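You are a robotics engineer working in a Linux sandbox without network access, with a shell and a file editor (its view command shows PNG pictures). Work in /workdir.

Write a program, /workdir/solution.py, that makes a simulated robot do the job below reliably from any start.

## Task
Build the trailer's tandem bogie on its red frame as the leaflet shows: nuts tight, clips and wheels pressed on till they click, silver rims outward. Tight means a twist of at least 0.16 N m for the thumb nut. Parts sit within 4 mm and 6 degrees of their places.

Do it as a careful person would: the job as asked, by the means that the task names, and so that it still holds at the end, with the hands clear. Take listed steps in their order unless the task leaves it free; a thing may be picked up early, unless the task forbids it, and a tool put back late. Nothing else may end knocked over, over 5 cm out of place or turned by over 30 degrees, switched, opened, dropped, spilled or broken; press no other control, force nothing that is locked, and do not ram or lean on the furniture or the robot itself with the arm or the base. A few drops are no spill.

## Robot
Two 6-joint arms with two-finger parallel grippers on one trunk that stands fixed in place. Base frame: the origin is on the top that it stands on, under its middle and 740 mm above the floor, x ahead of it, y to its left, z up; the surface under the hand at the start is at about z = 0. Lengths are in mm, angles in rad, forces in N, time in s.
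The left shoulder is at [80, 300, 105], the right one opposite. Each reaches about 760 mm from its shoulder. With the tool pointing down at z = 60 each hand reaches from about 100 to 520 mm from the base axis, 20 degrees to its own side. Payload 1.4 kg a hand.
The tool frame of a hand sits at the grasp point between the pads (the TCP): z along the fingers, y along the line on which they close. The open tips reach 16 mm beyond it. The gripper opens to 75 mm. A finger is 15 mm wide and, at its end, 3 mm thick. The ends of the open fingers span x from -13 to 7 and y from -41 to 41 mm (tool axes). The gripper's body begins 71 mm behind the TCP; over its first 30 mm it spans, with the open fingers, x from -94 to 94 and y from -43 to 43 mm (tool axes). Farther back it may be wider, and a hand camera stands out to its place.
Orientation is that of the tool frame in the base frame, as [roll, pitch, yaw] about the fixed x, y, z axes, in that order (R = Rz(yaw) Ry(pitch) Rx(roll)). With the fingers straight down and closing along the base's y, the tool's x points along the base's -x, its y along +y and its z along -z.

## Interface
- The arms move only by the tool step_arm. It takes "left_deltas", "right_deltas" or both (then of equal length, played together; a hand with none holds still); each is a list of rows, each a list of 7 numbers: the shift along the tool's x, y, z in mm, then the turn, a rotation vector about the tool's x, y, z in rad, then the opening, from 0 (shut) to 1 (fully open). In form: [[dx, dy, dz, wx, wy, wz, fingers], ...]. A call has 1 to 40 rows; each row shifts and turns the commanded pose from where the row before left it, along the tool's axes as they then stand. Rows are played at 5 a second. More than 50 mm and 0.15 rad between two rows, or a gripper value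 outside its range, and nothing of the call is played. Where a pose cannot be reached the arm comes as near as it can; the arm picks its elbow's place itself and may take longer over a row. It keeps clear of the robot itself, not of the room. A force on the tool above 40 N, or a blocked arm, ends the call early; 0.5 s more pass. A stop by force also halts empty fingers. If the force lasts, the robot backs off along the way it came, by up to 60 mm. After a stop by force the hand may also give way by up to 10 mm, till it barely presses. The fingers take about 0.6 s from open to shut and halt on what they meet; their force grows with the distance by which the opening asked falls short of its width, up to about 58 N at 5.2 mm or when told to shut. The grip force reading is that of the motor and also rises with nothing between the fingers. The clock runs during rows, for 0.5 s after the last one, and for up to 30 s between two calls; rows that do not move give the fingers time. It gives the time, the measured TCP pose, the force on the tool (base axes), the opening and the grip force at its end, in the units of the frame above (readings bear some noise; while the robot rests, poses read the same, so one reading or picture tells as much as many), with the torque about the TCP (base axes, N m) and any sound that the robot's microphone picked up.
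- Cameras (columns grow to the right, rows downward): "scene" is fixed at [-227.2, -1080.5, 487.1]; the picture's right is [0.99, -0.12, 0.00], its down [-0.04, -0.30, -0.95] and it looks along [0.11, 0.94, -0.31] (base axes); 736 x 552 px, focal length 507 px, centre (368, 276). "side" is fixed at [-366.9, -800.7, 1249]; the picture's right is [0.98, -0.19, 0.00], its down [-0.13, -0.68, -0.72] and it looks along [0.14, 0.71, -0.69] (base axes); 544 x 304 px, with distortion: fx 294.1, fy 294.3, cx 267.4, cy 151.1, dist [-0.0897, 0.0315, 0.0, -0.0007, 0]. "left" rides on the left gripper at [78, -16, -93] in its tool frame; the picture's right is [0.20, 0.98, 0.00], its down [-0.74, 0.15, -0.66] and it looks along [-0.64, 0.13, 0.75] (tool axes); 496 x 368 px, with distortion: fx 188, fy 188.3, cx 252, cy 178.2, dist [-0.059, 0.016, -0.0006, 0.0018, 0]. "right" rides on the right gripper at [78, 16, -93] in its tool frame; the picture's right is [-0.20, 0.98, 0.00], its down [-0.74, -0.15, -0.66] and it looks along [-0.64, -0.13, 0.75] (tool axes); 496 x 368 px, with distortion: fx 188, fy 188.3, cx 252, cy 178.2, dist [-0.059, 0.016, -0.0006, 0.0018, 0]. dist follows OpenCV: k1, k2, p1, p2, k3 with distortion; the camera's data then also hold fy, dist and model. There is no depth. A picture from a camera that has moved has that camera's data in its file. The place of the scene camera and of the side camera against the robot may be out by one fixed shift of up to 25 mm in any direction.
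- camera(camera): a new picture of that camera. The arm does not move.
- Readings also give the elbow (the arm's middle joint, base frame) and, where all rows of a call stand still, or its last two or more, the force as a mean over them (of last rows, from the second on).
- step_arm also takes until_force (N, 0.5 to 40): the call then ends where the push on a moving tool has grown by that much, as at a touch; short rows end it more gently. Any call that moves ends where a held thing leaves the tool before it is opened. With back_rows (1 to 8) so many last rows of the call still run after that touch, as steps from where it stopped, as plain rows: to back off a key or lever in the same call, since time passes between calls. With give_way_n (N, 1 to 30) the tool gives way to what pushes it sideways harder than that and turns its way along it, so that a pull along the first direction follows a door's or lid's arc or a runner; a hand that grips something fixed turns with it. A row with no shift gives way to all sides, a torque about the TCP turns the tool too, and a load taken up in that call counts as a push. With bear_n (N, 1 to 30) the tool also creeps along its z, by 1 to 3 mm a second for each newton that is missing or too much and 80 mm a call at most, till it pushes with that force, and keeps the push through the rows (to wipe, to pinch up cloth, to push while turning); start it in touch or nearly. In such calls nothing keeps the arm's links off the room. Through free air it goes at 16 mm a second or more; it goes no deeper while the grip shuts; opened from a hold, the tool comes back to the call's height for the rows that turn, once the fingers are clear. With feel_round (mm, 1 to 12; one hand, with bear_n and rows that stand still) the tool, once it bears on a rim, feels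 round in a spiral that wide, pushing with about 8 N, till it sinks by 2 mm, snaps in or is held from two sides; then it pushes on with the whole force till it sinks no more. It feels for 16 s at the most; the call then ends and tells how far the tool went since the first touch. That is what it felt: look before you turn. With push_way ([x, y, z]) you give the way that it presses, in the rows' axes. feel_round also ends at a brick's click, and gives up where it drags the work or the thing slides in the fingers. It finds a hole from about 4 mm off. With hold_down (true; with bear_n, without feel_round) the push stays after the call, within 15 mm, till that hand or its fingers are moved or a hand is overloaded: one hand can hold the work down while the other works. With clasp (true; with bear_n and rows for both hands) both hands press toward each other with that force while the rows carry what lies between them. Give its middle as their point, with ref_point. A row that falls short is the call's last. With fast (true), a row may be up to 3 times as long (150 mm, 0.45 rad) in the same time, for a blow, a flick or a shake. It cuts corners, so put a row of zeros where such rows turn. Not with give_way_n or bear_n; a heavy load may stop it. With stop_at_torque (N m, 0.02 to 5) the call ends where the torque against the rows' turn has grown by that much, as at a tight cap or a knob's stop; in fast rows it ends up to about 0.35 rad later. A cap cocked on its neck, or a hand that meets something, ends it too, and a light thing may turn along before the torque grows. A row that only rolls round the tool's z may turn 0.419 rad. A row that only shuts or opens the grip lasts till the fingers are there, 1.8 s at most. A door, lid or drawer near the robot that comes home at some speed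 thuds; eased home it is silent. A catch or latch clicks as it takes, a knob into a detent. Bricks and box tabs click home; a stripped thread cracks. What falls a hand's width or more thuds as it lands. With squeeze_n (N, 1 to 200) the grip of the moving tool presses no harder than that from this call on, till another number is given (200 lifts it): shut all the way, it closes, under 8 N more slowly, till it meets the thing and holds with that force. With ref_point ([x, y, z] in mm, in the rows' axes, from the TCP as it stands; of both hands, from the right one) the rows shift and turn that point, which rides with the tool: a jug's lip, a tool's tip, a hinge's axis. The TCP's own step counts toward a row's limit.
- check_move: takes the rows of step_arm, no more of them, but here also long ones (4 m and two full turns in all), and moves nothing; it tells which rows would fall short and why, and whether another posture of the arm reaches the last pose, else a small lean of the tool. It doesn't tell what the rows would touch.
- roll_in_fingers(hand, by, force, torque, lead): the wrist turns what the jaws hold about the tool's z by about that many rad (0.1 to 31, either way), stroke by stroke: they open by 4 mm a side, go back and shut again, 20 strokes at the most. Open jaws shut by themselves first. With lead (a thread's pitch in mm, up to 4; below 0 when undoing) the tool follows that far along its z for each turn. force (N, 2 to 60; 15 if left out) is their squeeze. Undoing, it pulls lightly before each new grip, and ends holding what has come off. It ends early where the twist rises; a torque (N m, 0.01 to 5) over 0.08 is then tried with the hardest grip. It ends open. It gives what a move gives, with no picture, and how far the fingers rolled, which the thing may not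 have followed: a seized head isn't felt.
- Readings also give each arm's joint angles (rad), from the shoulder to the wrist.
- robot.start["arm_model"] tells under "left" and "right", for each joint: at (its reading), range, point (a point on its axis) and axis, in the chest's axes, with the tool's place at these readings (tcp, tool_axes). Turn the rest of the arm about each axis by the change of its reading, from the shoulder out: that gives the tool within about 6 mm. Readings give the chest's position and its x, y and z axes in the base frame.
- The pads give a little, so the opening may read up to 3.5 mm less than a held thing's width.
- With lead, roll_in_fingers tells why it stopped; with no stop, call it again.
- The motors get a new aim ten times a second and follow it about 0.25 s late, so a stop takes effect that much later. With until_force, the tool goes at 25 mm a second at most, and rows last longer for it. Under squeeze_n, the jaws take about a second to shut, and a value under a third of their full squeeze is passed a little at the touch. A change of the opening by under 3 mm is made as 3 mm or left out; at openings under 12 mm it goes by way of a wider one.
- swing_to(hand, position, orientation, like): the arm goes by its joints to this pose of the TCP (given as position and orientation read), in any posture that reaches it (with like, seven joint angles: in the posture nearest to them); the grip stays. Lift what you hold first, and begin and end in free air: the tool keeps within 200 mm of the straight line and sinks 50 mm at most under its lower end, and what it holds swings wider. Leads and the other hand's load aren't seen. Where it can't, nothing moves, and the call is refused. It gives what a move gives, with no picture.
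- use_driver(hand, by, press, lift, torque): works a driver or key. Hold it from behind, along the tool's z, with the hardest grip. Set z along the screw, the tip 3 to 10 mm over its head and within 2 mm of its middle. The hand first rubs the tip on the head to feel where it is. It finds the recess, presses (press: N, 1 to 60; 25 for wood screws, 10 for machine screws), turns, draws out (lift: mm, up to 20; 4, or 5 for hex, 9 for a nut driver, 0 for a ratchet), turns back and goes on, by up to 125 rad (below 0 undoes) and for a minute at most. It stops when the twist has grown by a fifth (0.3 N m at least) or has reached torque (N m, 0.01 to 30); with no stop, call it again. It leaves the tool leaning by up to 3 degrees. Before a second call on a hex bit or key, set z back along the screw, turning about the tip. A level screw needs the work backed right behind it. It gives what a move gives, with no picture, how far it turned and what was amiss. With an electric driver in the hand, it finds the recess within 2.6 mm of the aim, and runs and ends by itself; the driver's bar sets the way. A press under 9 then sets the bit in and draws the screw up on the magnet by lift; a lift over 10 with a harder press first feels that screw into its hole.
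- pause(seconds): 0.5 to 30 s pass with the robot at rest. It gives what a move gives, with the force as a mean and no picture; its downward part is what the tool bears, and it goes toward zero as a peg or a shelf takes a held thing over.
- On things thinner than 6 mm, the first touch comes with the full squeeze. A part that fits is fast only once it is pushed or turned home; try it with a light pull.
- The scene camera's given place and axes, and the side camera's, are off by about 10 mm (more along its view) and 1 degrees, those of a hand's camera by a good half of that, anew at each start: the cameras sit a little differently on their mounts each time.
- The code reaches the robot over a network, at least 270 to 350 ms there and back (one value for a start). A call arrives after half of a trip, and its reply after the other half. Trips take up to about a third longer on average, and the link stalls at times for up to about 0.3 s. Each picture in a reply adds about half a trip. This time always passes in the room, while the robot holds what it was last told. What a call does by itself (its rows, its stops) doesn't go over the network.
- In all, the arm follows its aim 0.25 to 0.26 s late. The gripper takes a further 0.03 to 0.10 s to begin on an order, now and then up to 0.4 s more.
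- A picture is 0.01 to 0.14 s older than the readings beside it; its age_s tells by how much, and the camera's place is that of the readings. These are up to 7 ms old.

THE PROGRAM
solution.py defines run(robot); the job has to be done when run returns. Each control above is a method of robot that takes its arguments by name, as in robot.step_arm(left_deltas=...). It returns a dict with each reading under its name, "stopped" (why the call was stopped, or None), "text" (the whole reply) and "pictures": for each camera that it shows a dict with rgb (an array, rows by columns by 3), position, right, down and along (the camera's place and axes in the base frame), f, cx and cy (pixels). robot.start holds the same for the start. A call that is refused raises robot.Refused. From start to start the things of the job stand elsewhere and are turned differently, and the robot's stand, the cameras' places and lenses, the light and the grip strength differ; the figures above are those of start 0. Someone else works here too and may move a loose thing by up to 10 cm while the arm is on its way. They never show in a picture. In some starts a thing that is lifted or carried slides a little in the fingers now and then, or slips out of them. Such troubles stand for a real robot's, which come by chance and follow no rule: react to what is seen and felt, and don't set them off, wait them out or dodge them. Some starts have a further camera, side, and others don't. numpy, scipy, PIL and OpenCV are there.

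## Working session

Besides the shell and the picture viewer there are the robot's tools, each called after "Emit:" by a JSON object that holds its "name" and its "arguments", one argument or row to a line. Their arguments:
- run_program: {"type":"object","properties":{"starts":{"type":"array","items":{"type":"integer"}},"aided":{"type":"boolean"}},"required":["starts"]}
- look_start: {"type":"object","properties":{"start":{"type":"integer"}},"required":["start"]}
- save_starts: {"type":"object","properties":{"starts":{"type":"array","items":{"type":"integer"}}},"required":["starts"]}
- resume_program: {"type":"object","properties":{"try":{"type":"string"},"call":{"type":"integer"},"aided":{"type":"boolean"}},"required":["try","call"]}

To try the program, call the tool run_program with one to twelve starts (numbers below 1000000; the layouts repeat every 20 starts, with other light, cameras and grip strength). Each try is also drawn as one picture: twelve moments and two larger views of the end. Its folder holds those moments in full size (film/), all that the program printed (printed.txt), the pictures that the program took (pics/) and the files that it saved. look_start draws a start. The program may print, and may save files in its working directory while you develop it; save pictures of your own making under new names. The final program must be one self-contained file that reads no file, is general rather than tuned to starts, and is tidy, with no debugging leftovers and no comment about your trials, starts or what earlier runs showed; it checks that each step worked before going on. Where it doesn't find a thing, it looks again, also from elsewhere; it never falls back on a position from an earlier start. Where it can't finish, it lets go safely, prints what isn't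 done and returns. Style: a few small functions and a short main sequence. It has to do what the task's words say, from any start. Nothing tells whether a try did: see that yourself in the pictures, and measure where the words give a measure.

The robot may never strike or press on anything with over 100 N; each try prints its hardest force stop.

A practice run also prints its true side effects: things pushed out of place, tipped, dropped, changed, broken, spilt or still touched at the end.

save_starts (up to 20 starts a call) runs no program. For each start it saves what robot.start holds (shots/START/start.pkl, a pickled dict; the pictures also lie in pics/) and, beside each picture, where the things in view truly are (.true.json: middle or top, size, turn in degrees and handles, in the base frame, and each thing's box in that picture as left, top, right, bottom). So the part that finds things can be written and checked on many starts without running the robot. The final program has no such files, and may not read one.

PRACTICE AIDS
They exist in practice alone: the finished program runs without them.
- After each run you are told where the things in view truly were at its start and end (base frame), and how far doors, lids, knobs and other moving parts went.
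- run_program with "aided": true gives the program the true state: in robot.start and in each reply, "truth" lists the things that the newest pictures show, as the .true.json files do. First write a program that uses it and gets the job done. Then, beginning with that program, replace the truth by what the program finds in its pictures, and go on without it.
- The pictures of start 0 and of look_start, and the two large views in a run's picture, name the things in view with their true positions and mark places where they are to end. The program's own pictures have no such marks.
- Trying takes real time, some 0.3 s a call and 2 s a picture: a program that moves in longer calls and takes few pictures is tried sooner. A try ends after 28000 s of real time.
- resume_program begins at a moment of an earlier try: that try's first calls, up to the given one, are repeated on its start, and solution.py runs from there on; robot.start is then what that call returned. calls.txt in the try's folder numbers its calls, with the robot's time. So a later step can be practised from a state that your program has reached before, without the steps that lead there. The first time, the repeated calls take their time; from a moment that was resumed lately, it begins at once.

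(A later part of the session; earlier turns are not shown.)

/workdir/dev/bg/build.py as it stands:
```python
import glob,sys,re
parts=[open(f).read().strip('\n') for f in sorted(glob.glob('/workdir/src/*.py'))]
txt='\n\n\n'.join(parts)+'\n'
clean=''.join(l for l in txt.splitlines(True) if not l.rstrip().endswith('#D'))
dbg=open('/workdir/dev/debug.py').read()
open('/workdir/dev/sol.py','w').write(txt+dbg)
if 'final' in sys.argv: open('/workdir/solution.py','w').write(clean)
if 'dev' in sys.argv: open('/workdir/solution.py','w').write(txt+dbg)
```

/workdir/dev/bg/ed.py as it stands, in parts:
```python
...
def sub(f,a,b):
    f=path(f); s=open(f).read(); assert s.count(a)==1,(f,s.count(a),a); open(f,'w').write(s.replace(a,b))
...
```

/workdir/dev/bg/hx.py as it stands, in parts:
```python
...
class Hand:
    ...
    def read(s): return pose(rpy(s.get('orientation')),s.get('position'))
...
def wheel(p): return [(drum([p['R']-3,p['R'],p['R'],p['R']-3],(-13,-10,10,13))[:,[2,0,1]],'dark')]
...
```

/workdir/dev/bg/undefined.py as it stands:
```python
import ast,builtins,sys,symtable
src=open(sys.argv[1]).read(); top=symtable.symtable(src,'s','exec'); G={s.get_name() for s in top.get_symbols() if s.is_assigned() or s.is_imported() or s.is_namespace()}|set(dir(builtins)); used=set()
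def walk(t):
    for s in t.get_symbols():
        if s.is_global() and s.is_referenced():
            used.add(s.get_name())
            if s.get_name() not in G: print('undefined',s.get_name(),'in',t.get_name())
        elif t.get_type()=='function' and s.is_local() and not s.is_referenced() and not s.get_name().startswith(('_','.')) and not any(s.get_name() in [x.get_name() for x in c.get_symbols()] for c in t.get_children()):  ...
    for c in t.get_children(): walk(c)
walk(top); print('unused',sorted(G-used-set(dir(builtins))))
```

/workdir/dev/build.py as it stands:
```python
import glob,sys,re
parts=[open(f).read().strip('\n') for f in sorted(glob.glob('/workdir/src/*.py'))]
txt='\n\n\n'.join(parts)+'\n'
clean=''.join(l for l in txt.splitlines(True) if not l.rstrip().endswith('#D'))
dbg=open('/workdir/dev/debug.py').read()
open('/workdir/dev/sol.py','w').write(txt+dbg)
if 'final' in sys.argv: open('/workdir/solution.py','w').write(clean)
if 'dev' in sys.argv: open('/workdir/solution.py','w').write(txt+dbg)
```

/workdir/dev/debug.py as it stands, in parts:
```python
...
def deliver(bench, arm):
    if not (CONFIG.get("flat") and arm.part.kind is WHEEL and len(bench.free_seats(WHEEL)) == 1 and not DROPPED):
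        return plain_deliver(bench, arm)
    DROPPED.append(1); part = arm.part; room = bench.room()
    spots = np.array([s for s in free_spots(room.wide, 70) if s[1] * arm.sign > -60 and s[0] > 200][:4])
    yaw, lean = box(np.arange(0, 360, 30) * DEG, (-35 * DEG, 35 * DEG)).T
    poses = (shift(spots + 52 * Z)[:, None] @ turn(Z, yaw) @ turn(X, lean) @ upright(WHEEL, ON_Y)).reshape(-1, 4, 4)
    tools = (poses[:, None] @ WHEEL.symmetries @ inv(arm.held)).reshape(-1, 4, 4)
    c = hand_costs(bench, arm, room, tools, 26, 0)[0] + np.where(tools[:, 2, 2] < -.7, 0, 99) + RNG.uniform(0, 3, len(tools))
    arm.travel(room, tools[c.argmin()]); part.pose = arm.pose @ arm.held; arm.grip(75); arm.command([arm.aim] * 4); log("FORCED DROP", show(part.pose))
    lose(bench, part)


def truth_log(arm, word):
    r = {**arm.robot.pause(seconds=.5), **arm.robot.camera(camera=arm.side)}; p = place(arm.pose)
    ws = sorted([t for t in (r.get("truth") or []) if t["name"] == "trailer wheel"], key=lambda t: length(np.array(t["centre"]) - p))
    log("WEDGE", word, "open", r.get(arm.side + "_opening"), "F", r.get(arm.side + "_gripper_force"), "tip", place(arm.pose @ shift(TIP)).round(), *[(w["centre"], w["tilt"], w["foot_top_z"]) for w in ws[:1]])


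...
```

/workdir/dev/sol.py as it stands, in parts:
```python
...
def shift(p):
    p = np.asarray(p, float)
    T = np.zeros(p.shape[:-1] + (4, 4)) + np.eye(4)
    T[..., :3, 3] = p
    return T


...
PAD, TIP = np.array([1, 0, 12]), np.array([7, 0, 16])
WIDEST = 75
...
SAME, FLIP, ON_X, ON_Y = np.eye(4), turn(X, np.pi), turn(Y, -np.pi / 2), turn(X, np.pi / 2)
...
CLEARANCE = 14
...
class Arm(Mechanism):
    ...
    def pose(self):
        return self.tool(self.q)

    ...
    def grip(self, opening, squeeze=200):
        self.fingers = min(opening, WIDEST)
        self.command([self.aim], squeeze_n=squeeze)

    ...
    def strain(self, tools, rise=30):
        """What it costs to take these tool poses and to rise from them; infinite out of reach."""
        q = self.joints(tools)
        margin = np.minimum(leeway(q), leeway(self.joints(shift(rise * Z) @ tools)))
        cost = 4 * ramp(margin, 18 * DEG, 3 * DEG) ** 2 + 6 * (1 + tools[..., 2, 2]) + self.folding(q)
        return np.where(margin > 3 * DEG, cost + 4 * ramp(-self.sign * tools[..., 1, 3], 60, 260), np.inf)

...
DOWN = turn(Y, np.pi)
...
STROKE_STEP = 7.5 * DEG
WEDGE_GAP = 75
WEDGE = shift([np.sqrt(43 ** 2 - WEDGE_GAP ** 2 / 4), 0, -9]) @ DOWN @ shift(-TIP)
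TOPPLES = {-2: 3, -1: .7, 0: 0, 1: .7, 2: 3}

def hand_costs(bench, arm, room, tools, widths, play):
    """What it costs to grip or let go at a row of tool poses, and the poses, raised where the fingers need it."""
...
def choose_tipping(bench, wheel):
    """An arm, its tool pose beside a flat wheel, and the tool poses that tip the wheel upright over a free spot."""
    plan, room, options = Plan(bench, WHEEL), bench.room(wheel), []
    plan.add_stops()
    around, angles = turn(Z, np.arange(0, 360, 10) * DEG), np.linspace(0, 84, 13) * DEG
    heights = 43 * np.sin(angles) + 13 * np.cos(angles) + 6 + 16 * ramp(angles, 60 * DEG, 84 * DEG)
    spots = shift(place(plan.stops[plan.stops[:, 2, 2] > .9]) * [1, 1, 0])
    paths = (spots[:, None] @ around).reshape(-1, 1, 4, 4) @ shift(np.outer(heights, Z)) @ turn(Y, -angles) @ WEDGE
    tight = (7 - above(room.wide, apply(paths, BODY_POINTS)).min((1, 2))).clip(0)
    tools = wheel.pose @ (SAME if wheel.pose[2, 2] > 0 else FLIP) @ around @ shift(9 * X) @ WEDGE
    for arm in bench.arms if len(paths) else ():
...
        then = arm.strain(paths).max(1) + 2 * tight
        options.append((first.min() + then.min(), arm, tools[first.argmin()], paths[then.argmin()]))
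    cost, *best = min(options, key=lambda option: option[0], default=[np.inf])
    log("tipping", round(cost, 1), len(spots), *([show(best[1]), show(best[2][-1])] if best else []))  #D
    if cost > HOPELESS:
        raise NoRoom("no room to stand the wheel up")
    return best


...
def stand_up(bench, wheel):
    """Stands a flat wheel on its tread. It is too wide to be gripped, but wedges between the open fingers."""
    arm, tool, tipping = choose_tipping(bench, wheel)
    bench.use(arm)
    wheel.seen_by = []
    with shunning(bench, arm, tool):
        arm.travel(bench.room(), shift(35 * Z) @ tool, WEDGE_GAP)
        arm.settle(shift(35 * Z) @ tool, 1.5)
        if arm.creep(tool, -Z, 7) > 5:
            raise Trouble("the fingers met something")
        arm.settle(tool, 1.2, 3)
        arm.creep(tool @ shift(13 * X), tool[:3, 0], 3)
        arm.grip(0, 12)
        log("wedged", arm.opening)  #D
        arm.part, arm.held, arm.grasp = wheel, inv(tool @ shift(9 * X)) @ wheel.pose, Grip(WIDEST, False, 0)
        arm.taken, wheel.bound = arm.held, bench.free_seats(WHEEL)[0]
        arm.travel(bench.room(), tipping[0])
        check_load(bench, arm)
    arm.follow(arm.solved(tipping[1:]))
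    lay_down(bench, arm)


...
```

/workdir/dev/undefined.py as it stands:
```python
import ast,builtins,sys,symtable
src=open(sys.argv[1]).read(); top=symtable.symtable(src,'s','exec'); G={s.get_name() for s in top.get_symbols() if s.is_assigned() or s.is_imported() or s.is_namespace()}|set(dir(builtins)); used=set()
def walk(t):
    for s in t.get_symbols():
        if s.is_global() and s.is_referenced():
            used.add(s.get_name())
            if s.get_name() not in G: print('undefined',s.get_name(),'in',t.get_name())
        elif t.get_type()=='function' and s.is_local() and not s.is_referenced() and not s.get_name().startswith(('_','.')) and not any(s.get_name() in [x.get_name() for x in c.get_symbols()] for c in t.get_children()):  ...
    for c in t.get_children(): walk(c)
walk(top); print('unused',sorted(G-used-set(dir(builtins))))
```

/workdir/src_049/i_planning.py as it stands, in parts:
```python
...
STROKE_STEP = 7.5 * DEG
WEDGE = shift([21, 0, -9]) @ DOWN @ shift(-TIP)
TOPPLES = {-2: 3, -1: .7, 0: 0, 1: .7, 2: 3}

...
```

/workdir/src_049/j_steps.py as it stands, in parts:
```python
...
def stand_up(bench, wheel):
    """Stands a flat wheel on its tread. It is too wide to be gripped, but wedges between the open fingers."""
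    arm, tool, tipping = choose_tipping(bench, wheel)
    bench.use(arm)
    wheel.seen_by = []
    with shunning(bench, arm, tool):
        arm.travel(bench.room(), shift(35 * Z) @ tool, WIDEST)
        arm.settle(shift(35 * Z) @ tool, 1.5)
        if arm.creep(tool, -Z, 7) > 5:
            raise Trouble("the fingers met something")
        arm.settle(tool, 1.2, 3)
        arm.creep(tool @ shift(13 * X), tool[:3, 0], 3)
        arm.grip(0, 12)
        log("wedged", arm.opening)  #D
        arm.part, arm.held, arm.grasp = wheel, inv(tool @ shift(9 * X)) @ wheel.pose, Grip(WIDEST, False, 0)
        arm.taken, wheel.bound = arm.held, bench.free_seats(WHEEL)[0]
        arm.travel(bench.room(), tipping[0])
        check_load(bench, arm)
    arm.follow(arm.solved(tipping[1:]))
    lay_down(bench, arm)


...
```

```bash
cd /workdir/dev; cat > /tmp/e.py <<'EOF'
from ed import *
sub('i', "WEDGE_GAP = 75\nWEDGE = shift([np.sqrt(43 ** 2 - WEDGE_GAP ** 2 / 4), 0, -9]) @ DOWN @ shift(-TIP)\n", "WEDGE = shift([21, 0, -9]) @ DOWN @ shift(-TIP)\n")
sub('j', "shift(35 * Z) @ tool, WEDGE_GAP)", "shift(35 * Z) @ tool, WIDEST)")
sub('i', '''    tools = wheel.pose @ (SAME if wheel.pose[2, 2] > 0 else FLIP) @ around @ shift(9 * X) @ WEDGE
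    for arm in bench.arms if len(paths) else ():
        first = hand_costs(bench, arm, room, tools, WEDGE_GAP - 9, 0)[0]
        first += hand_costs(bench, arm, room, tools @ shift(13 * X), WEDGE_GAP - 9, 0)[0]
        then = arm.strain(paths).max(1) + 2 * tight
''', '''    beside = wheel.pose @ (SAME if wheel.pose[2, 2] > 0 else FLIP) @ around @ shift(9 * X) @ WEDGE
    for arm in bench.arms if len(paths) else ():
        first, tools = hand_costs(bench, arm, room, beside, WIDEST - 9, 6)
        first += hand_costs(bench, arm, room, tools @ shift(13 * X), WIDEST - 9, 2)[0]
        then = arm.strain(paths).max(1) + 2 * tight
''')
sub('j', "        arm.grip(0, 12)\n", "        arm.grip(0, 15)\n")
sub('j', '''    part.pose = arm.pose @ arm.held
    arm.grip(arm.grasp.width + CLEARANCE)
    return part
''', '''    part.pose = arm.pose @ arm.held
    if arm.opening > WIDEST - 3:  # the fingers leave out so small a change, unless it follows a hard squeeze
        arm.grip(0, 27)
    arm.grip(arm.grasp.width + CLEARANCE)
    return part
''')
EOF
PYTHONPATH=.:$PYTHONPATH python /tmp/e.py
python - <<'EOF'
s=open('debug.py').read()
i=s.index('def truth_log(')
open('wedge_harness.txt','w').write(s[i:])
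open('debug.py','w').write(s[:i].rstrip()+'\n')
EOF
sed -n 1,214p ../src/e_finding.py
```

```text
# ---------------------------------------------------------------- finding the parts

SURE = .5


class Part:
    def __init__(self, kind, pose, quality=1):
        self.kind, self.pose, self.quality = kind, pose, quality
        self.seat = self.bound = None
        self.seen_by, self.silver, self.tries, self.fast, self.checked = [], 0, 0, False, False


def bottom(shape, T):
    return apply(T, shape.corners)[..., 2].min(-1)


def upright(kind, T):
    """For a round part that doesn't lie flat, the same pose with its y axis as steep as it gets."""
    return T @ turn(Z, np.arctan2(-T[2, 0], T[2, 1])) if kind.round and abs(T[2, 2]) < .9 else T


def levelled(kind, T):
    """The nearest pose in which the part stands square on the table."""
    T = upright(kind, T)
    k = abs(T[2, :3]).argmax()
    axis = np.cross(T[:3, k] * np.sign(T[2, k]), Z)
    T = nudge(T, np.r_[0, 0, 0, unit(axis) * np.arcsin(length(axis))])
    return shift(-bottom(kind.shape, T) * Z) @ T


def turned_to(kind, T, way):
    """For a part whose two faces have the same shape but not the same use, the pose with its z more along a way."""
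    return T @ FLIP if kind in (NUT, WHEEL) and T[:3, 2] @ way < 0 else T


def views_of(point, views, screens, most):
    """The nearest views that show a point."""
    seeing = [view for view in views if view.clear.ravel()[view.cells(apply(inv(view.pose), [point]))[0]]
              and not any(shape.hides(place(inv(T) @ view.pose), apply(inv(T), [point]))[0] for shape, T in screens)]
    far = np.array([length(place(view.pose) - point) for view in seeing])
    return [seeing[k] for k in np.argsort(far)[:most] if far[k] < 2 * far.min()]


def plausibility(kind, T):
    """Less than 1 for a part that leans, lies in an unusual way, or by the table's dark borders."""
    usual = (1 if abs(upright(kind, T)[2, :3]).max() > .9999 else .94) * (1 if kind.round or T[2, 2] > .7 else .97)
    inland = 1 - .3 * ramp(max(-440 - T[1, 3], T[1, 3] - 560, 120 - T[0, 3]), 0, 50)
    return usual * inland * ramp(bottom(kind.shape, T), -12, -4)


def presence(shape, T, views, screens, doubt, expected=None):
    """Fits a pose that is nearly known; returns it with how well edges and paints agree."""
    T, share, _ = refine([(shape, view) for view in views], T, doubt, expected, (4, 3, 2, 2), screens)
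    return T, share ** .6 * max(likeness(shape, T[None], views)[0] / len(views), 0) ** .4


def fit_pose(kind, T, views, screens, leaning):
    """Fits a loose part's pose from near T, square on its support or free to lean."""
    level = levelled(kind, T)
    T = upright(kind, T) if leaning else shift(place(T) - place(level)) @ level
    doubt = doubts((9, 9, 2), (6, 6, 20) if leaning else (.01, .01, 20))
    T, quality = presence(kind.shape, T, views, screens, doubt, level)
    return Part(kind, upright(kind, T), quality * plausibility(kind, T))


def polish(part, views, screens):
    """Fits a part again from poses round its own, lest the fit rest on wrong edges."""
    for size in (3, 1.5):
        starts = nudge(part.pose, RNG.standard_normal((8, 6)) * doubts((size, size, size / 2), (0, 0, size)))
        part = surest([part, *(fit_pose(part.kind, T, views, screens, False) for T in starts)])
    return part


def agreement(part, views, screens):
    """How well a pose agrees with the views if each of them may be out by a little."""
    shape, total = part.kind.shape, 0
    for view in views:
        T = climb(shape, part.pose, [view], doubts(.8, (.1, .1, 1)), 4, 48)
        share = refine([(shape, view)], T, doubts(1, (.1, .1, 2)), None, (3, 2, 2), screens)[1]
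        total += share ** .4 * max(likeness(shape, T[None], [view])[0], 0) ** .6
    return total / len(views) * plausibility(part.kind, part.pose)


def study(part, views, screens):
    """The best fit of a part in close views: first of its place, then of the way that it lies there."""
    kind, radius = part.kind, part.kind.shape.radius
    part = surest(examine(kind, place(part.pose), views, screens, 6 + radius / 8, [part.pose]))
    rivals = [part, *examine(kind, place(part.pose), views, screens, radius / 6)]
    rivals += [polish(rival, views, screens) for rival in rivals[:len(kind.rests) + 1]]
    way = max(rivals, key=lambda rival: agreement(rival, views, screens)).pose
    return surest(rival for rival in rivals if abs(abs(rival.pose[2, 2]) - abs(way[2, 2])) < .01
                  and (kind.round or rival.pose[:3, 2] @ way[:3, 2] > .99))


def refit(part, views, screens):
    """The fit of a part that is expected in some pose; a wheel that is plainly there needs no study."""
    if part.kind is not WHEEL:
        return study(part, views, screens)
    found = Part(WHEEL, *presence(WHEEL.shape, part.pose, views, screens, doubts((2, 2, .3), (.2, .2, 3))))
    studied = study(part, views, screens) if found.quality < SURE else found
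    return studied if studied.quality > found.quality + .1 else found


def surest(parts):
    return max(parts, key=lambda part: part.quality)


def best_guess(kind, rests, point, spread, views, lean=0):
    """The resting pose, near a point or on the table under it, in which the paints fit best; and how well."""
    count = 200 if kind.shape.radius < 20 and not lean else 600
    poses = turn(Y, RNG.uniform(-lean, lean, count)) @ np.array(rests)[RNG.integers(len(rests), size=count)]
    x, y, z = (point + RNG.uniform(-spread, spread, (count, 3)) * [1, 1, .5]).T
    floor = -bottom(kind.shape, poses)
    z = np.where(np.arange(count) % 2, z.clip(floor - 4), floor + RNG.choice([0, 0, 8], count))
    poses = lying(x, y, RNG.uniform(0, 2 * np.pi, count), z) @ poses
    T = poses[likeness(kind.shape, poses, views[:4]).argmax()]
    step = np.clip(spread / 3, 1.2, 8)
    T = climb(kind.shape, T, views, doubts((step, step, min(step, 3)), (10 * lean, 10 * lean, 10)), 7, 64)
    return T, likeness(kind.shape, T[None], views)[0] / len(views)


def examine(kind, point, views, screens, spread, guesses=()):
    """Fits of a part that lies in any pose near a point; first those in which it rests square."""
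    guesses = [*guesses, *(best_guess(kind, [rest], point, spread, views)[0] for rest in kind.rests)]
    square = [fit_pose(kind, T, views, screens, False) for T in guesses]
    guesses = [part.pose for part in square]
    guesses += [best_guess(kind, kind.rests, point, spread, views, 1)[0] for _ in range(2)]
    guesses = [climb(kind.shape, T, views, doubts(2 + kind.shape.radius / 25, (16, 16, 5)), 9, 96) for T in guesses]
    return square + [fit_pose(kind, T, views, screens, True) for T in guesses]


SEARCHED = np.stack(np.meshgrid(np.arange(50., 700, 4), np.arange(-560., 640, 4), [0], indexing="ij"), -1)[:, :, 0]


def hot_spots(kind, views, floor, free, most):
    """Where, in the free cells of a floor of some height, the views agree on a patch of the part's paint."""
    points = (SEARCHED + (place(levelled(kind, kind.rests[0])) + (floor + 3) * Z)).astype(np.float32)
    total, weight = 0, 1e-6
    for view in views:
        seen = apply(inv(view.pose).astype(np.float32), points)
        cells = view.cells(seen)
        w = view.clear.ravel()[cells] / (seen ** 2).sum(-1)
        total, weight = total + w * (view.maps[kind.paint].ravel()[cells] + 100.) / 200, weight + w
    blur, share = np.ptp(kind.shape.corners, axis=0).min() / 12 + .5, total / weight * free
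    evidence = cv2.GaussianBlur(share, (0, 0), blur) - cv2.GaussianBlur(share, (0, 0), 4 * blur)
    reach = int(kind.shape.radius / 8) * 2 + 3
    peaks = (evidence == cv2.dilate(evidence, np.ones((reach, reach)))) & (evidence > .04)
    return list(points[peaks][np.argsort(-evidence[peaks])][:most].astype(float))


def find_parts(kind, views, others, most, perches=()):
    """The parts of a kind that the views show on the table or on some perches, the surest first.

    Others and perches are the (shape, pose) of known things."""
    screens, tops = [(shape, T) for shape, T in others if shape.radius > 40], widened(stamp(perches), 25)
    bare = above(widened(stamp([(shape, T) for shape, T in others if shape is not FRAME]), 4), SEARCHED) == 0
    bare &= np.any([length(SEARCHED - place(view.pose)) < 440 for view in views], 0)
    spots, rough, found = hot_spots(kind, views, 0, bare, 30), [], []
    for floor in (30, 52) if perches else ():
        spots += hot_spots(kind, views, floor, above(tops, SEARCHED) < 0, 8)
    for point in spots:
        seeing = views_of(point, views, screens, 6)
        for _ in range(3 if len(seeing) > 1 else 0):
            T, fit = best_guess(kind, kind.rests, point, kind.shape.radius * .55, seeing)
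            rough.append(Part(kind, T, fit * plausibility(kind, T)))
    for k, part in enumerate(distinct(rough, others, .17)[:24]):
        seeing = views_of(place(part.pose), views, screens, 8)
        if seeing and (k < most + 5 or len(distinct(found, others, SURE)) < most):
            found.append(surest(examine(kind, place(part.pose), seeing, screens, kind.shape.radius / 5)))
    resting = [part for part in found if above(tops, apply(part.pose, kind.shape.corners)).min() < 30]
    return distinct(resting, others, .33)[:most]


def distinct(parts, others, least):
    """Those parts of some quality that lie neither in a known thing nor in a surer part."""
    kept = []
    for part in sorted(parts, key=lambda part: -part.quality):
        shape, taken = part.kind.shape, others + [(other.kind.shape, other.pose) for other in kept]
        if part.quality > least and not any(overlap(shape, part.pose, *other) for other in taken):
            kept.append(part)
    return kept


def overlap(shape, T, other, pose):
    """Whether a good part of one body lies within another."""
    if length(place(T) - place(pose)) < min(shape.radius, other.radius) / 2:
        return True
    return (other.depth(apply(inv(pose) @ T, shape.skin(400)[0])) > -1.5).mean() > .2


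HUB, TYRE = lathe((9, 13), (13, 13), (17, 13), sides=16), lathe((27, 13), (31, 13))


def shine(T, view, screens):
    """A picture's evidence that the hub on a wheel's +z side is the silver one, by how it stands out from the tyre."""
    facing, tones = unit(place(inv(T) @ view.pose))[2], []
    for points in apply(T, HUB), apply(T, TYRE):
        cells = view.cells(apply(inv(view.pose), points))
        seen = view.clear.ravel()[cells] & (points[:, 2] > min(T[2, 3] - 24, 24))
        for shape, pose in screens:
            seen &= ~shape.hides(place(inv(pose) @ view.pose), apply(inv(pose), points), -3)
        if seen.sum() < 25:
            return 0
        tones.append(np.log(view.rgb.reshape(-1, 3)[cells[seen]].mean(1) + 6))
    contrast = np.percentile(tones[0], 80) - np.median(tones[1])
    return ramp(facing, .25, .55) * np.clip(contrast - min(.1 + 1.05 * facing, .8), -.4, .4)


def turn_silver_up(part, views, screens):
    """Turns a wheel's pose so that its z points out of the silver rim, by these views and, less so, by earlier ones."""
    evidence = sum(shine(part.pose, view, screens) - shine(part.pose @ FLIP, view, screens) for view in views)
    log("shine", round(evidence, 2), round(part.silver, 2), show(part.pose))  #D
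    evidence += min(part.silver, 3) * .55
    part.pose, part.silver = part.pose if evidence >= 0 else part.pose @ FLIP, abs(evidence)
```

```bash
cd /workdir/dev; echo '{"troubles":16,"calls":2400,"flat":1}' > config.json; python build.py dev; python undefined.py sol.py | grep -v "unused local"; cp -r ../src ../src_055
```

```text
unused ['AXLE_HEIGHT', 'PICS', 'os']
```

Emit:
{"name": "run_program", "arguments": {
  "starts": [110,111,112,113,114,115,116,117,118,119],
  "aided": true
}}

```text
start 110: the program ran to its end; ended at 2979 s after 1533 calls; force stops 0; side effects: none; picture: runs/055_start110/film.png
truly, at the start (base frame, mm): bogie frame middle [370.0, -70.0, 35.0], turned -90.0 degrees; leaf spring middle [320.0, 358.0, 7.0], turned -69.0 degrees; clamp washer middle [484.0, -214.0, 4.0], turned 31.0 degrees; leaf spring middle [270.0, 255.0, 15.0], turned 90.0 degrees; clamp washer middle [365.0, 70.0, 4.0], turned 159.0 degrees; axle middle [450.0, -401.0, 16.0], turned -144.0 degrees; axle middle [620.0, -345.0, 16.0], turned -103.0 degrees; thumb nut middle [520.0, 279.0, 6.0], turned 114.0 degrees; trailer wheel middle [223.0, 143.0, 50.0], turned -73.0 degrees; trailer wheel middle [276.0, -256.0, 50.0], turned -65.0 degrees; trailer wheel middle [240.0, 88.0, 50.0], turned -73.0 degrees; trailer wheel middle [300.0, -309.0, 50.0], turned -65.0 degrees; axle clip middle [421.0, 330.0, 7.0], turned -165.0 degrees; spring rest middle [347.0, 279.0, 12.0], turned -98.0 degrees; axle rest middle [475.0, -295.0, 13.0], turned -90.0 degrees; wheel cradle middle [288.0, -283.0, 11.0], turned -65.0 degrees
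truly, at the end (base frame, mm): bogie frame middle [372.0, -66.0, 35.0], turned -92.0 degrees; leaf spring middle [371.0, -100.0, 51.0], turned 88.0 degrees; axle middle [319.0, -65.0, 57.0], turned -91.0 degrees; axle middle [424.0, -69.0, 57.0], turned 88.0 degrees; thumb nut middle [371.0, -100.0, 65.0], turned 35.0 degrees; trailer wheel middle [426.0, 3.0, 57.0], turned -2.0 degrees; trailer wheel middle [421.0, -141.0, 57.0], turned -2.0 degrees; trailer wheel middle [321.0, 7.0, 57.0], turned -1.0 degrees; trailer wheel middle [318.0, -137.0, 57.0], turned 179.0 degrees; axle clip middle [319.0, -98.0, 60.0], turned -92.0 degrees; model fire extinguisher middle [290.0, -485.0, 22.0], turned -90.0 degrees; model toolbox middle [285.0, -538.0, 16.0], turned -90.0 degrees; tail lamp middle [292.0, -600.0, 20.0], turned -90.0 degrees; wheel cradle middle [288.0, -283.0, 11.0], turned -65.0 degrees; tail lamp block middle [292.0, -620.0, 8.0], turned -90.0 degrees; tail lamp middle [292.0, -640.0, 20.0], turned -90.0 degrees
Step 28 didn't work: the frame may have moved
Step 34 didn't work: the fingers met something
Step 38 didn't work: the wheel isn't where it was
Step 41 didn't work: the wheel isn't where it was
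Step 42 didn't work: the wheel isn't where it was
Step 43 didn't work: the wheel isn't where it was
Step 44 didn't work: the wheel isn't where it was
The bogie is built.
cpu 426 calls 1533 troubles 7

start 111: the program ran to its end; ended at 3340 s after 1769 calls; force stops 0; side effects: none; picture: runs/055_start111/film.png
truly, at the start (base frame, mm): bogie frame middle [462.0, 13.0, 35.0], turned -176.0 degrees; leaf spring middle [507.0, 404.0, 11.0], turned -149.0 degrees; clamp washer middle [488.0, 319.0, 14.0], turned 158.0 degrees; leaf spring middle [410.0, 313.0, 7.0], turned 28.0 degrees; axle middle [251.0, -30.0, 16.0], turned 59.0 degrees; axle middle [571.0, -269.0, 16.0], turned -81.0 degrees; thumb nut middle [349.0, 389.0, 6.0], turned -108.0 degrees; thumb nut middle [356.0, 212.0, 6.0], turned 12.0 degrees; trailer wheel middle [235.0, 216.0, 50.0], turned -90.0 degrees; trailer wheel middle [209.0, -157.0, 50.0], turned -102.0 degrees; trailer wheel middle [236.0, 158.0, 50.0], turned -90.0 degrees; trailer wheel middle [198.0, -213.0, 50.0], turned -102.0 degrees; axle clip middle [301.0, 496.0, 7.0], turned -175.0 degrees; axle clip middle [367.0, 143.0, 7.0], turned 167.0 degrees; axle clip middle [627.0, 355.0, 7.0], turned -51.0 degrees; axle clip middle [199.0, 291.0, 7.0], turned 82.0 degrees
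truly, at the end (base frame, mm): bogie frame middle [427.0, 12.0, 35.0], turned -177.0 degrees; leaf spring middle [393.0, 10.0, 51.0], turned -176.0 degrees; leaf spring middle [461.0, 14.0, 51.0], turned -177.0 degrees; clamp washer middle [392.0, 10.0, 56.0], turned -142.0 degrees; axle middle [422.0, 64.0, 57.0], turned -176.0 degrees; axle middle [429.0, -40.0, 57.0], turned -176.0 degrees; thumb nut middle [461.0, 14.0, 65.0], turned 82.0 degrees; thumb nut middle [393.0, 9.0, 65.0], turned -131.0 degrees; trailer wheel middle [494.0, 69.0, 57.0], turned 94.0 degrees; trailer wheel middle [357.0, -45.0, 57.0], turned 94.0 degrees; trailer wheel middle [350.0, 60.0, 57.0], turned 94.0 degrees; trailer wheel middle [500.0, -35.0, 57.0], turned -86.0 degrees; axle clip middle [458.0, 66.0, 60.0], turned -176.0 degrees; axle clip middle [464.0, -38.0, 60.0], turned -176.0 degrees; axle clip middle [396.0, -42.0, 60.0], turned -176.0 degrees; axle clip middle [390.0, 62.0, 60.0], turned -175.0 degrees
Step 11 didn't work: a pose is out of reach
Step 24 didn't work: the frame may have moved
Step 40 didn't work: the frame may have moved
Step 43 didn't work: the wheel isn't where it was
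The bogie is built.
cpu 331 calls 1769 troubles 4

start 112: the program ran to its end; ended at 2605 s after 1395 calls; force stops 1, the hardest at 40 N; side effects: none; picture: runs/055_start112/film.png
truly, at the start (base frame, mm): bogie frame middle [370.0, -70.0, 35.0], turned -90.0 degrees; leaf spring middle [453.0, 402.0, 11.0], turned -90.0 degrees; clamp washer middle [437.0, 30.0, 4.0], turned 179.0 degrees; leaf spring middle [357.0, 306.0, 15.0], turned -28.0 degrees; axle middle [477.0, -194.0, 16.0], turned 178.0 degrees; axle middle [293.0, -183.0, 16.0], turned -164.0 degrees; thumb nut middle [534.0, -14.0, 6.0], turned 143.0 degrees; trailer wheel middle [216.0, 191.0, 50.0], turned -105.0 degrees; trailer wheel middle [206.0, -274.0, 50.0], turned -59.0 degrees; trailer wheel middle [201.0, 135.0, 50.0], turned -105.0 degrees; trailer wheel middle [236.0, -323.0, 50.0], turned -59.0 degrees; axle clip middle [540.0, 142.0, 7.0], turned -34.0 degrees; axle clip middle [472.0, 138.0, 17.0], turned 13.0 degrees; axle clip middle [362.0, 18.0, 7.0], turned 156.0 degrees; spring rest middle [418.0, 323.0, 12.0], turned -83.0 degrees; axle rest middle [475.0, -295.0, 13.0], turned -90.0 degrees
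truly, at the end (base frame, mm): bogie frame middle [370.0, -70.0, 35.0], turned -90.0 degrees; leaf spring middle [369.0, -104.0, 51.0], turned -90.0 degrees; clamp washer middle [370.0, -105.0, 56.0], turned 175.0 degrees; leaf spring middle [370.0, -36.0, 51.0], turned -90.0 degrees; clamp washer middle [370.0, -36.0, 56.0], turned -46.0 degrees; axle middle [422.0, -68.0, 57.0], turned -90.0 degrees; axle middle [317.0, -72.0, 57.0], turned -90.0 degrees; thumb nut middle [370.0, -104.0, 65.0], turned 96.0 degrees; thumb nut middle [370.0, -36.0, 65.0], turned -60.0 degrees; trailer wheel middle [318.0, 0.0, 57.0], turned 0.0 degrees; trailer wheel middle [317.0, -144.0, 57.0], turned 179.0 degrees; trailer wheel middle [422.0, 4.0, 57.0], turned 180.0 degrees; trailer wheel middle [422.0, -140.0, 57.0], turned 180.0 degrees; axle clip middle [422.0, -36.0, 60.0], turned -91.0 degrees; axle clip middle [318.0, -36.0, 60.0], turned -89.0 degrees; axle clip middle [421.0, -104.0, 60.0], turned -90.0 degrees
Step 20 didn't work: the clip isn't fast
Step 29 didn't work: the clip isn't where it was
Step 38 didn't work: the wheel isn't where it was
The bogie is built.
cpu 281 calls 1395 troubles 3

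start 113: the program ran to its end; ended at 2564 s after 1364 calls; force stops 1, the hardest at 41 N; side effects: none; picture: runs/055_start113/film.png
truly, at the start (base frame, mm): bogie frame middle [304.0, -75.0, 35.0], turned 94.0 degrees; leaf spring middle [435.0, 446.0, 11.0], turned 23.0 degrees; leaf spring middle [354.0, 76.0, 11.0], turned -71.0 degrees; axle middle [405.0, -271.0, 23.0], turned -56.0 degrees; axle middle [445.0, -245.0, 23.0], turned -56.0 degrees; thumb nut middle [507.0, 343.0, 6.0], turned -50.0 degrees; thumb nut middle [461.0, 66.0, 6.0], turned -42.0 degrees; trailer wheel middle [276.0, 271.0, 50.0], turned -86.0 degrees; trailer wheel middle [262.0, -275.0, 50.0], turned -73.0 degrees; trailer wheel middle [280.0, 213.0, 50.0], turned -86.0 degrees; trailer wheel middle [279.0, -330.0, 50.0], turned -73.0 degrees; axle clip middle [356.0, 284.0, 7.0], turned -9.0 degrees; axle clip middle [210.0, 77.0, 7.0], turned -3.0 degrees; axle clip middle [457.0, 338.0, 7.0], turned -159.0 degrees; axle rest middle [425.0, -258.0, 13.0], turned -56.0 degrees; peg board middle [430.0, 195.0, 8.0], turned -90.0 degrees
truly, at the end (base frame, mm): bogie frame middle [304.0, -75.0, 35.0], turned 94.0 degrees; leaf spring middle [302.0, -41.0, 51.0], turned 94.0 degrees; leaf spring middle [307.0, -109.0, 51.0], turned -86.0 degrees; axle middle [356.0, -73.0, 57.0], turned 94.0 degrees; axle middle [252.0, -80.0, 57.0], turned 94.0 degrees; thumb nut middle [302.0, -41.0, 65.0], turned -85.0 degrees; thumb nut middle [306.0, -109.0, 65.0], turned -2.0 degrees; trailer wheel middle [352.0, -1.0, 57.0], turned -176.0 degrees; trailer wheel middle [361.0, -145.0, 57.0], turned -177.0 degrees; trailer wheel middle [248.0, -8.0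, 57.0], turned 4.0 degrees; trailer wheel middle [257.0, -152.0, 57.0], turned -177.0 degrees; axle clip middle [354.0, -37.0, 60.0], turned -86.0 degrees; axle clip middle [359.0, -106.0, 60.0], turned -86.0 degrees; axle clip middle [250.0, -44.0, 60.0], turned 94.0 degrees; model fire extinguisher middle [240.0, -435.0, 22.0], turned -90.0 degrees; model toolbox middle [235.0, -488.0, 16.0], turned -90.0 degrees
Step 20 didn't work: the clip isn't fast
Step 24 didn't work: the clip isn't fast
Step 38 didn't work: the wheel isn't where it was
Step 40 didn't work: stopped in row 1 (left hand): the held thing left the tool; the commanded pose is now the measured one
The bogie is built.
cpu 268 calls 1364 troubles 4

start 114: the program ran to its end; ended at 2341 s after 1186 calls; force stops 0; side effects: none; picture: runs/055_start114/film.png
truly, at the start (base frame, mm): bogie frame middle [198.0, -22.0, 35.0], turned 178.0 degrees; leaf spring middle [324.0, 462.0, 11.0], turned 177.0 degrees; clamp washer middle [425.0, 161.0, 8.0], turned -85.0 degrees; leaf spring middle [506.0, 360.0, 13.0], turned 82.0 degrees; axle middle [348.0, 2.0, 16.0], turned -85.0 degrees; axle middle [393.0, -308.0, 16.0], turned -36.0 degrees; thumb nut middle [246.0, 194.0, 6.0], turned 5.0 degrees; thumb nut middle [321.0, 180.0, 6.0], turned 71.0 degrees; trailer wheel middle [256.0, 312.0, 50.0], turned -117.0 degrees; trailer wheel middle [345.0, -151.0, 50.0], turned -74.0 degrees; trailer wheel middle [230.0, 260.0, 50.0], turned -117.0 degrees; trailer wheel middle [361.0, -206.0, 50.0], turned -74.0 degrees; axle clip middle [465.0, 482.0, 7.0], turned -89.0 degrees; axle clip middle [352.0, 294.0, 7.0], turned -39.0 degrees; axle clip middle [489.0, 275.0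, 17.0], turned 88.0 degrees; axle clip middle [572.0, 330.0, 7.0], turned 41.0 degrees
truly, at the end (base frame, mm): bogie frame middle [198.0, -22.0, 35.0], turned 178.0 degrees; leaf spring middle [164.0, -21.0, 51.0], turned -2.0 degrees; clamp washer middle [231.0, -23.0, 56.0], turned 40.0 degrees; leaf spring middle [232.0, -23.0, 51.0], turned -2.0 degrees; axle middle [202.0, 30.0, 57.0], turned -1.0 degrees; axle middle [198.0, -75.0, 57.0], turned -1.0 degrees; thumb nut middle [232.0, -23.0, 65.0], turned -94.0 degrees; thumb nut middle [164.0, -21.0, 65.0], turned -138.0 degrees; trailer wheel middle [274.0, 29.0, 57.0], turned 89.0 degrees; trailer wheel middle [270.0, -76.0, 57.0], turned -92.0 degrees; trailer wheel middle [130.0, 31.0, 57.0], turned -91.0 degrees; trailer wheel middle [126.0, -73.0, 57.0], turned 89.0 degrees; axle clip middle [166.0, 31.0, 60.0], turned -2.0 degrees; axle clip middle [162.0, -73.0, 60.0], turned -3.0 degrees; axle clip middle [234.0, 29.0, 60.0], turned -3.0 degrees; model toolbox middle [285.0, -438.0, 16.0], turned -90.0 degrees
Step 35 didn't work: the wheel isn't where it was
The bogie is built.
cpu 261 calls 1186 troubles 1

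start 115: the program ran to its end; ended at 2522 s after 1319 calls; force stops 0; side effects: none; picture: runs/055_start115/film.png
truly, at the start (base frame, mm): bogie frame middle [346.0, -66.0, 35.0], turned 93.0 degrees; leaf spring middle [261.0, 243.0, 11.0], turned -9.0 degrees; leaf spring middle [488.0, 281.0, 11.0], turned -125.0 degrees; clamp washer middle [331.0, -271.0, 4.0], turned 168.0 degrees; axle middle [385.0, -388.0, 23.0], turned -81.0 degrees; axle middle [432.0, -380.0, 23.0], turned -81.0 degrees; thumb nut middle [275.0, 369.0, 6.0], turned 34.0 degrees; thumb nut middle [472.0, 25.0, 12.0], turned -93.0 degrees; trailer wheel middle [211.0, 114.0, 50.0], turned -67.0 degrees; trailer wheel middle [276.0, -371.0, 50.0], turned -71.0 degrees; trailer wheel middle [233.0, 60.0, 50.0], turned -67.0 degrees; trailer wheel middle [294.0, -426.0, 50.0], turned -71.0 degrees; axle clip middle [340.0, 104.0, 7.0], turned -5.0 degrees; axle clip middle [405.0, 160.0, 17.0], turned -5.0 degrees; axle clip middle [368.0, -159.0, 7.0], turned 160.0 degrees; spring rest middle [408.0, 246.0, 12.0], turned -95.0 degrees
truly, at the end (base frame, mm): bogie frame middle [346.0, -66.0, 35.0], turned 93.0 degrees; leaf spring middle [344.0, -32.0, 51.0], turned 93.0 degrees; clamp washer middle [344.0, -32.0, 56.0], turned -10.0 degrees; leaf spring middle [348.0, -100.0, 51.0], turned -88.0 degrees; clamp washer middle [348.0, -100.0, 56.0], turned 75.0 degrees; axle middle [294.0, -71.0, 57.0], turned 92.0 degrees; axle middle [398.0, -66.0, 57.0], turned 93.0 degrees; thumb nut middle [345.0, -32.0, 65.0], turned 76.0 degrees; thumb nut middle [348.0, -100.0, 65.0], turned -24.0 degrees; trailer wheel middle [395.0, 6.0, 57.0], turned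 -177.0 degrees; trailer wheel middle [401.0, -138.0, 57.0], turned -177.0 degrees; trailer wheel middle [291.0, 1.0, 57.0], turned -178.0 degrees; trailer wheel middle [297.0, -143.0, 57.0], turned -178.0 degrees; axle clip middle [396.0, -30.0, 60.0], turned 91.0 degrees; axle clip middle [296.0, -102.0, 60.0], turned 94.0 degrees; axle clip middle [400.0, -98.0, 60.0], turned -86.0 degrees
Step 5 didn't work: the leaf spring has moved
Step 37 didn't work: the wheel isn't where it was
The bogie is built.
cpu 278 calls 1319 troubles 2

start 116: the program ran to its end; ended at 2911 s after 1450 calls; force stops 0; side effects: none; picture: runs/055_start116/film.png
truly, at the start (base frame, mm): bogie frame middle [370.0, -20.0, 35.0], turned -90.0 degrees; leaf spring middle [556.0, 319.0, 11.0], turned 92.0 degrees; clamp washer middle [246.0, 120.0, 4.0], turned 68.0 degrees; leaf spring middle [453.0, 467.0, 11.0], turned -56.0 degrees; clamp washer middle [342.0, 85.0, 4.0], turned -118.0 degrees; axle middle [305.0, -319.0, 16.0], turned -171.0 degrees; axle middle [396.0, -131.0, 16.0], turned 21.0 degrees; thumb nut middle [505.0, 72.0, 6.0], turned -121.0 degrees; trailer wheel middle [370.0, 254.0, 50.0], turned -84.0 degrees; trailer wheel middle [271.0, -176.0, 50.0], turned -96.0 degrees; trailer wheel middle [375.0, 196.0, 50.0], turned -84.0 degrees; trailer wheel middle [265.0, -234.0, 50.0], turned -96.0 degrees; axle clip middle [260.0, 217.0, 7.0], turned -41.0 degrees; axle clip middle [427.0, 84.0, 7.0], turned -89.0 degrees; axle clip middle [663.0, 338.0, 7.0], turned 14.0 degrees; axle clip middle [341.0, 320.0, 7.0], turned -178.0 degrees
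truly, at the end (base frame, mm): bogie frame middle [370.0, -20.0, 35.0], turned -90.0 degrees; leaf spring middle [369.0, -54.0, 51.0], turned 89.0 degrees; clamp washer middle [369.0, 13.0, 56.0], turned 68.0 degrees; leaf spring middle [369.0, 14.0, 51.0], turned -90.0 degrees; clamp washer middle [369.0, -54.0, 56.0], turned -155.0 degrees; axle middle [421.0, -19.0, 57.0], turned -90.0 degrees; axle middle [317.0, -18.0, 57.0], turned 90.0 degrees; thumb nut middle [370.0, 14.0, 65.0], turned 48.0 degrees; thumb nut middle [370.0, -54.0, 65.0], turned -150.0 degrees; trailer wheel middle [317.0, 54.0, 57.0], turned 0.0 degrees; trailer wheel middle [421.0, -91.0, 57.0], turned 0.0 degrees; trailer wheel middle [421.0, 53.0, 57.0], turned 180.0 degrees; trailer wheel middle [317.0, -90.0, 57.0], turned 0.0 degrees; axle clip middle [421.0, 14.0, 60.0], turned -89.0 degrees; axle clip middle [421.0, -55.0, 60.0], turned -91.0 degrees; model toolbox middle [285.0, -488.0, 16.0], turned -90.0 degrees
Step 19 didn't work: the clip isn't where it was
Step 35 didn't work: the wheel isn't where it was
Step 37 didn't work: stopped in row 1 (right hand): the held thing left the tool; the commanded pose is now the measured one
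Step 38 didn't work: the wheel isn't where it was
Step 39 didn't work: the wheel isn't where it was
Step 40 didn't work: no wheel is to be seen
Step 43 didn't work: the grip on the wheel is wrong
Step 45 didn't work: stopped in row 7 (right hand): the held thing left the tool; the commanded pose is now the measured one
The bogie is built.
cpu 393 calls 1450 troubles 8

start 117: the program ran to its end; ended at 2476 s after 1317 calls; force stops 0; side effects: none; picture: runs/055_start117/film.png
truly, at the start (base frame, mm): bogie frame middle [387.0, -25.0, 35.0], turned 96.0 degrees; leaf spring middle [316.0, 372.0, 11.0], turned -88.0 degrees; leaf spring middle [378.0, 443.0, 11.0], turned -116.0 degrees; axle middle [339.0, -357.0, 16.0], turned -6.0 degrees; axle middle [371.0, -133.0, 16.0], turned -171.0 degrees; thumb nut middle [402.0, 155.0, 6.0], turned 96.0 degrees; thumb nut middle [505.0, 201.0, 16.0], turned -15.0 degrees; trailer wheel middle [302.0, 234.0, 50.0], turned -83.0 degrees; trailer wheel middle [242.0, -181.0, 50.0], turned -101.0 degrees; trailer wheel middle [309.0, 176.0, 50.0], turned -83.0 degrees; trailer wheel middle [231.0, -238.0, 50.0], turned -101.0 degrees; axle clip middle [526.0, 108.0, 7.0], turned 2.0 degrees; axle clip middle [219.0, 34.0, 7.0], turned 178.0 degrees; axle clip middle [297.0, 318.0, 7.0], turned 101.0 degrees; axle clip middle [582.0, 341.0, 7.0], turned -15.0 degrees; spring rest middle [430.0, 350.0, 12.0], turned -90.0 degrees
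truly, at the end (base frame, mm): bogie frame middle [387.0, -25.0, 35.0], turned 96.0 degrees; leaf spring middle [384.0, 10.0, 51.0], turned -84.0 degrees; clamp washer middle [391.0, -58.0, 56.0], turned 72.0 degrees; leaf spring middle [391.0, -58.0, 51.0], turned -84.0 degrees; clamp washer middle [384.0, 9.0, 56.0], turned 146.0 degrees; axle middle [439.0, -21.0, 57.0], turned 96.0 degrees; axle middle [336.0, -31.0, 57.0], turned -84.0 degrees; thumb nut middle [391.0, -58.0, 65.0], turned 120.0 degrees; thumb nut middle [384.0, 9.0, 65.0], turned -9.0 degrees; trailer wheel middle [432.0, 51.0, 57.0], turned 6.0 degrees; trailer wheel middle [447.0, -92.0, 57.0], turned -174.0 degrees; trailer wheel middle [328.0, 40.0, 57.0], turned 7.0 degrees; trailer wheel middle [343.0, -103.0, 57.0], turned 7.0 degrees; axle clip middle [436.0, 15.0, 60.0], turned -85.0 degrees; axle clip middle [443.0, -53.0, 60.0], turned -84.0 degrees; axle clip middle [340.0, -64.0, 60.0], turned -82.0 degrees
Step 3 didn't work: the leaf spring isn't where it was
Step 6 didn't work: the leaf spring has moved
Step 32 didn't work: the fingers met something
Step 36 didn't work: the wheel isn't where it was
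Step 38 didn't work: stopped in row 6 (left hand): the held thing left the tool; the commanded pose is now the measured one
The bogie is built.
cpu 298 calls 1317 troubles 5

start 118: the program ran to its end; ended at 2305 s after 1261 calls; force stops 0; side effects: none; picture: runs/055_start118/film.png
truly, at the start (base frame, mm): bogie frame middle [273.0, -113.0, 35.0], turned 106.0 degrees; leaf spring middle [228.0, 239.0, 11.0], turned 51.0 degrees; clamp washer middle [161.0, 57.0, 4.0], turned 133.0 degrees; leaf spring middle [369.0, 342.0, 23.0], turned 158.0 degrees; axle middle [218.0, -471.0, 16.0], turned -168.0 degrees; axle middle [257.0, -238.0, 16.0], turned 174.0 degrees; thumb nut middle [351.0, 118.0, 6.0], turned 10.0 degrees; thumb nut middle [220.0, 21.0, 6.0], turned -58.0 degrees; trailer wheel middle [265.0, 144.0, 50.0], turned -90.0 degrees; trailer wheel middle [265.0, -326.0, 50.0], turned -90.0 degrees; trailer wheel middle [265.0, 86.0, 50.0], turned -90.0 degrees; trailer wheel middle [265.0, -384.0, 50.0], turned -90.0 degrees; axle clip middle [461.0, 291.0, 7.0], turned 13.0 degrees; axle clip middle [448.0, -116.0, 7.0], turned 156.0 degrees; axle clip middle [491.0, -168.0, 7.0], turned -35.0 degrees; axle clip middle [498.0, 191.0, 17.0], turned -140.0 degrees
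truly, at the end (base frame, mm): bogie frame middle [273.0, -113.0, 35.0], turned 106.0 degrees; leaf spring middle [282.0, -146.0, 51.0], turned 106.0 degrees; clamp washer middle [282.0, -146.0, 56.0], turned 151.0 degrees; leaf spring middle [264.0, -80.0, 51.0], turned -74.0 degrees; axle middle [323.0, -100.0, 57.0], turned -74.0 degrees; axle middle [223.0, -129.0, 57.0], turned -74.0 degrees; thumb nut middle [264.0, -80.0, 65.0], turned 59.0 degrees; thumb nut middle [282.0, -146.0, 65.0], turned -100.0 degrees; trailer wheel middle [204.0, -60.0, 57.0], turned -164.0 degrees; trailer wheel middle [343.0, -169.0, 57.0], turned -165.0 degrees; trailer wheel middle [304.0, -31.0, 57.0], turned -164.0 degrees; trailer wheel middle [243.0, -198.0, 57.0], turned -174.0 degrees; axle clip middle [314.0, -65.0, 60.0], turned -73.0 degrees; axle clip middle [232.0, -160.0, 60.0], turned -74.0 degrees; axle clip middle [332.0, -132.0, 60.0], turned 107.0 degrees; axle clip middle [214.0, -95.0, 60.0], turned 106.0 degrees
Step 5 didn't work: the leaf spring isn't where it was
Step 30 didn't work: the fingers met something
Step 33 didn't work: the fingers met something
Step 37 didn't work: the wheel isn't where it was
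The bogie is built.
cpu 249 calls 1261 troubles 4

start 119: the program ran to its end; ended at 2559 s after 1270 calls; force stops 0; side effects: none; picture: runs/055_start119/film.png
truly, at the start (base frame, mm): bogie frame middle [370.0, -77.0, 35.0], turned -89.0 degrees; leaf spring middle [349.0, 424.0, 11.0], turned -25.0 degrees; clamp washer middle [472.0, 85.0, 14.0], turned -45.0 degrees; leaf spring middle [526.0, 244.0, 13.0], turned -66.0 degrees; axle middle [354.0, -195.0, 16.0], turned 33.0 degrees; axle middle [133.0, -176.0, 16.0], turned 117.0 degrees; thumb nut middle [336.0, 48.0, 6.0], turned -164.0 degrees; thumb nut middle [394.0, 14.0, 6.0], turned -164.0 degrees; trailer wheel middle [219.0, 184.0, 50.0], turned -122.0 degrees; trailer wheel middle [353.0, -289.0, 50.0], turned -107.0 degrees; trailer wheel middle [188.0, 135.0, 50.0], turned -122.0 degrees; trailer wheel middle [336.0, -344.0, 50.0], turned -107.0 degrees; axle clip middle [391.0, 90.0, 7.0], turned -89.0 degrees; axle clip middle [571.0, 140.0, 7.0], turned -106.0 degrees; axle clip middle [440.0, 35.0, 7.0], turned -28.0 degrees; axle clip middle [317.0, 148.0, 7.0], turned 25.0 degrees
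truly, at the end (base frame, mm): bogie frame middle [370.0, -77.0, 35.0], turned -89.0 degrees; leaf spring middle [370.0, -43.0, 51.0], turned -89.0 degrees; leaf spring middle [370.0, -111.0, 51.0], turned -89.0 degrees; axle middle [318.0, -80.0, 57.0], turned 90.0 degrees; axle middle [421.0, -77.0, 57.0], turned -90.0 degrees; thumb nut middle [370.0, -111.0, 65.0], turned 168.0 degrees; trailer wheel middle [421.0, -5.0, 57.0], turned -180.0 degrees; trailer wheel middle [318.0, -152.0, 57.0], turned -180.0 degrees; trailer wheel middle [317.0, -8.0, 57.0], turned 1.0 degrees; trailer wheel middle [422.0, -149.0, 57.0], turned 179.0 degrees; yellow plug middle [100.0, 572.0, 6.0], turned -90.0 degrees; blue plug middle [190.0, 572.0, 6.0], turned -90.0 degrees; model fire extinguisher middle [290.0, -485.0, 22.0], turned -90.0 degrees; model toolbox middle [285.0, -538.0, 16.0], turned -90.0 degrees; tail lamp middle [292.0, -600.0, 20.0], turned -90.0 degrees; tail lamp block middle [292.0, -620.0, 8.0], turned -90.0 degrees
Step 11 didn't work: the thumb nut has moved
Step 14 didn't work: the thumb nut isn't where it was
Step 37 didn't work: the wheel isn't where it was
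The bogie is built.
cpu 270 calls 1270 troubles 3
```

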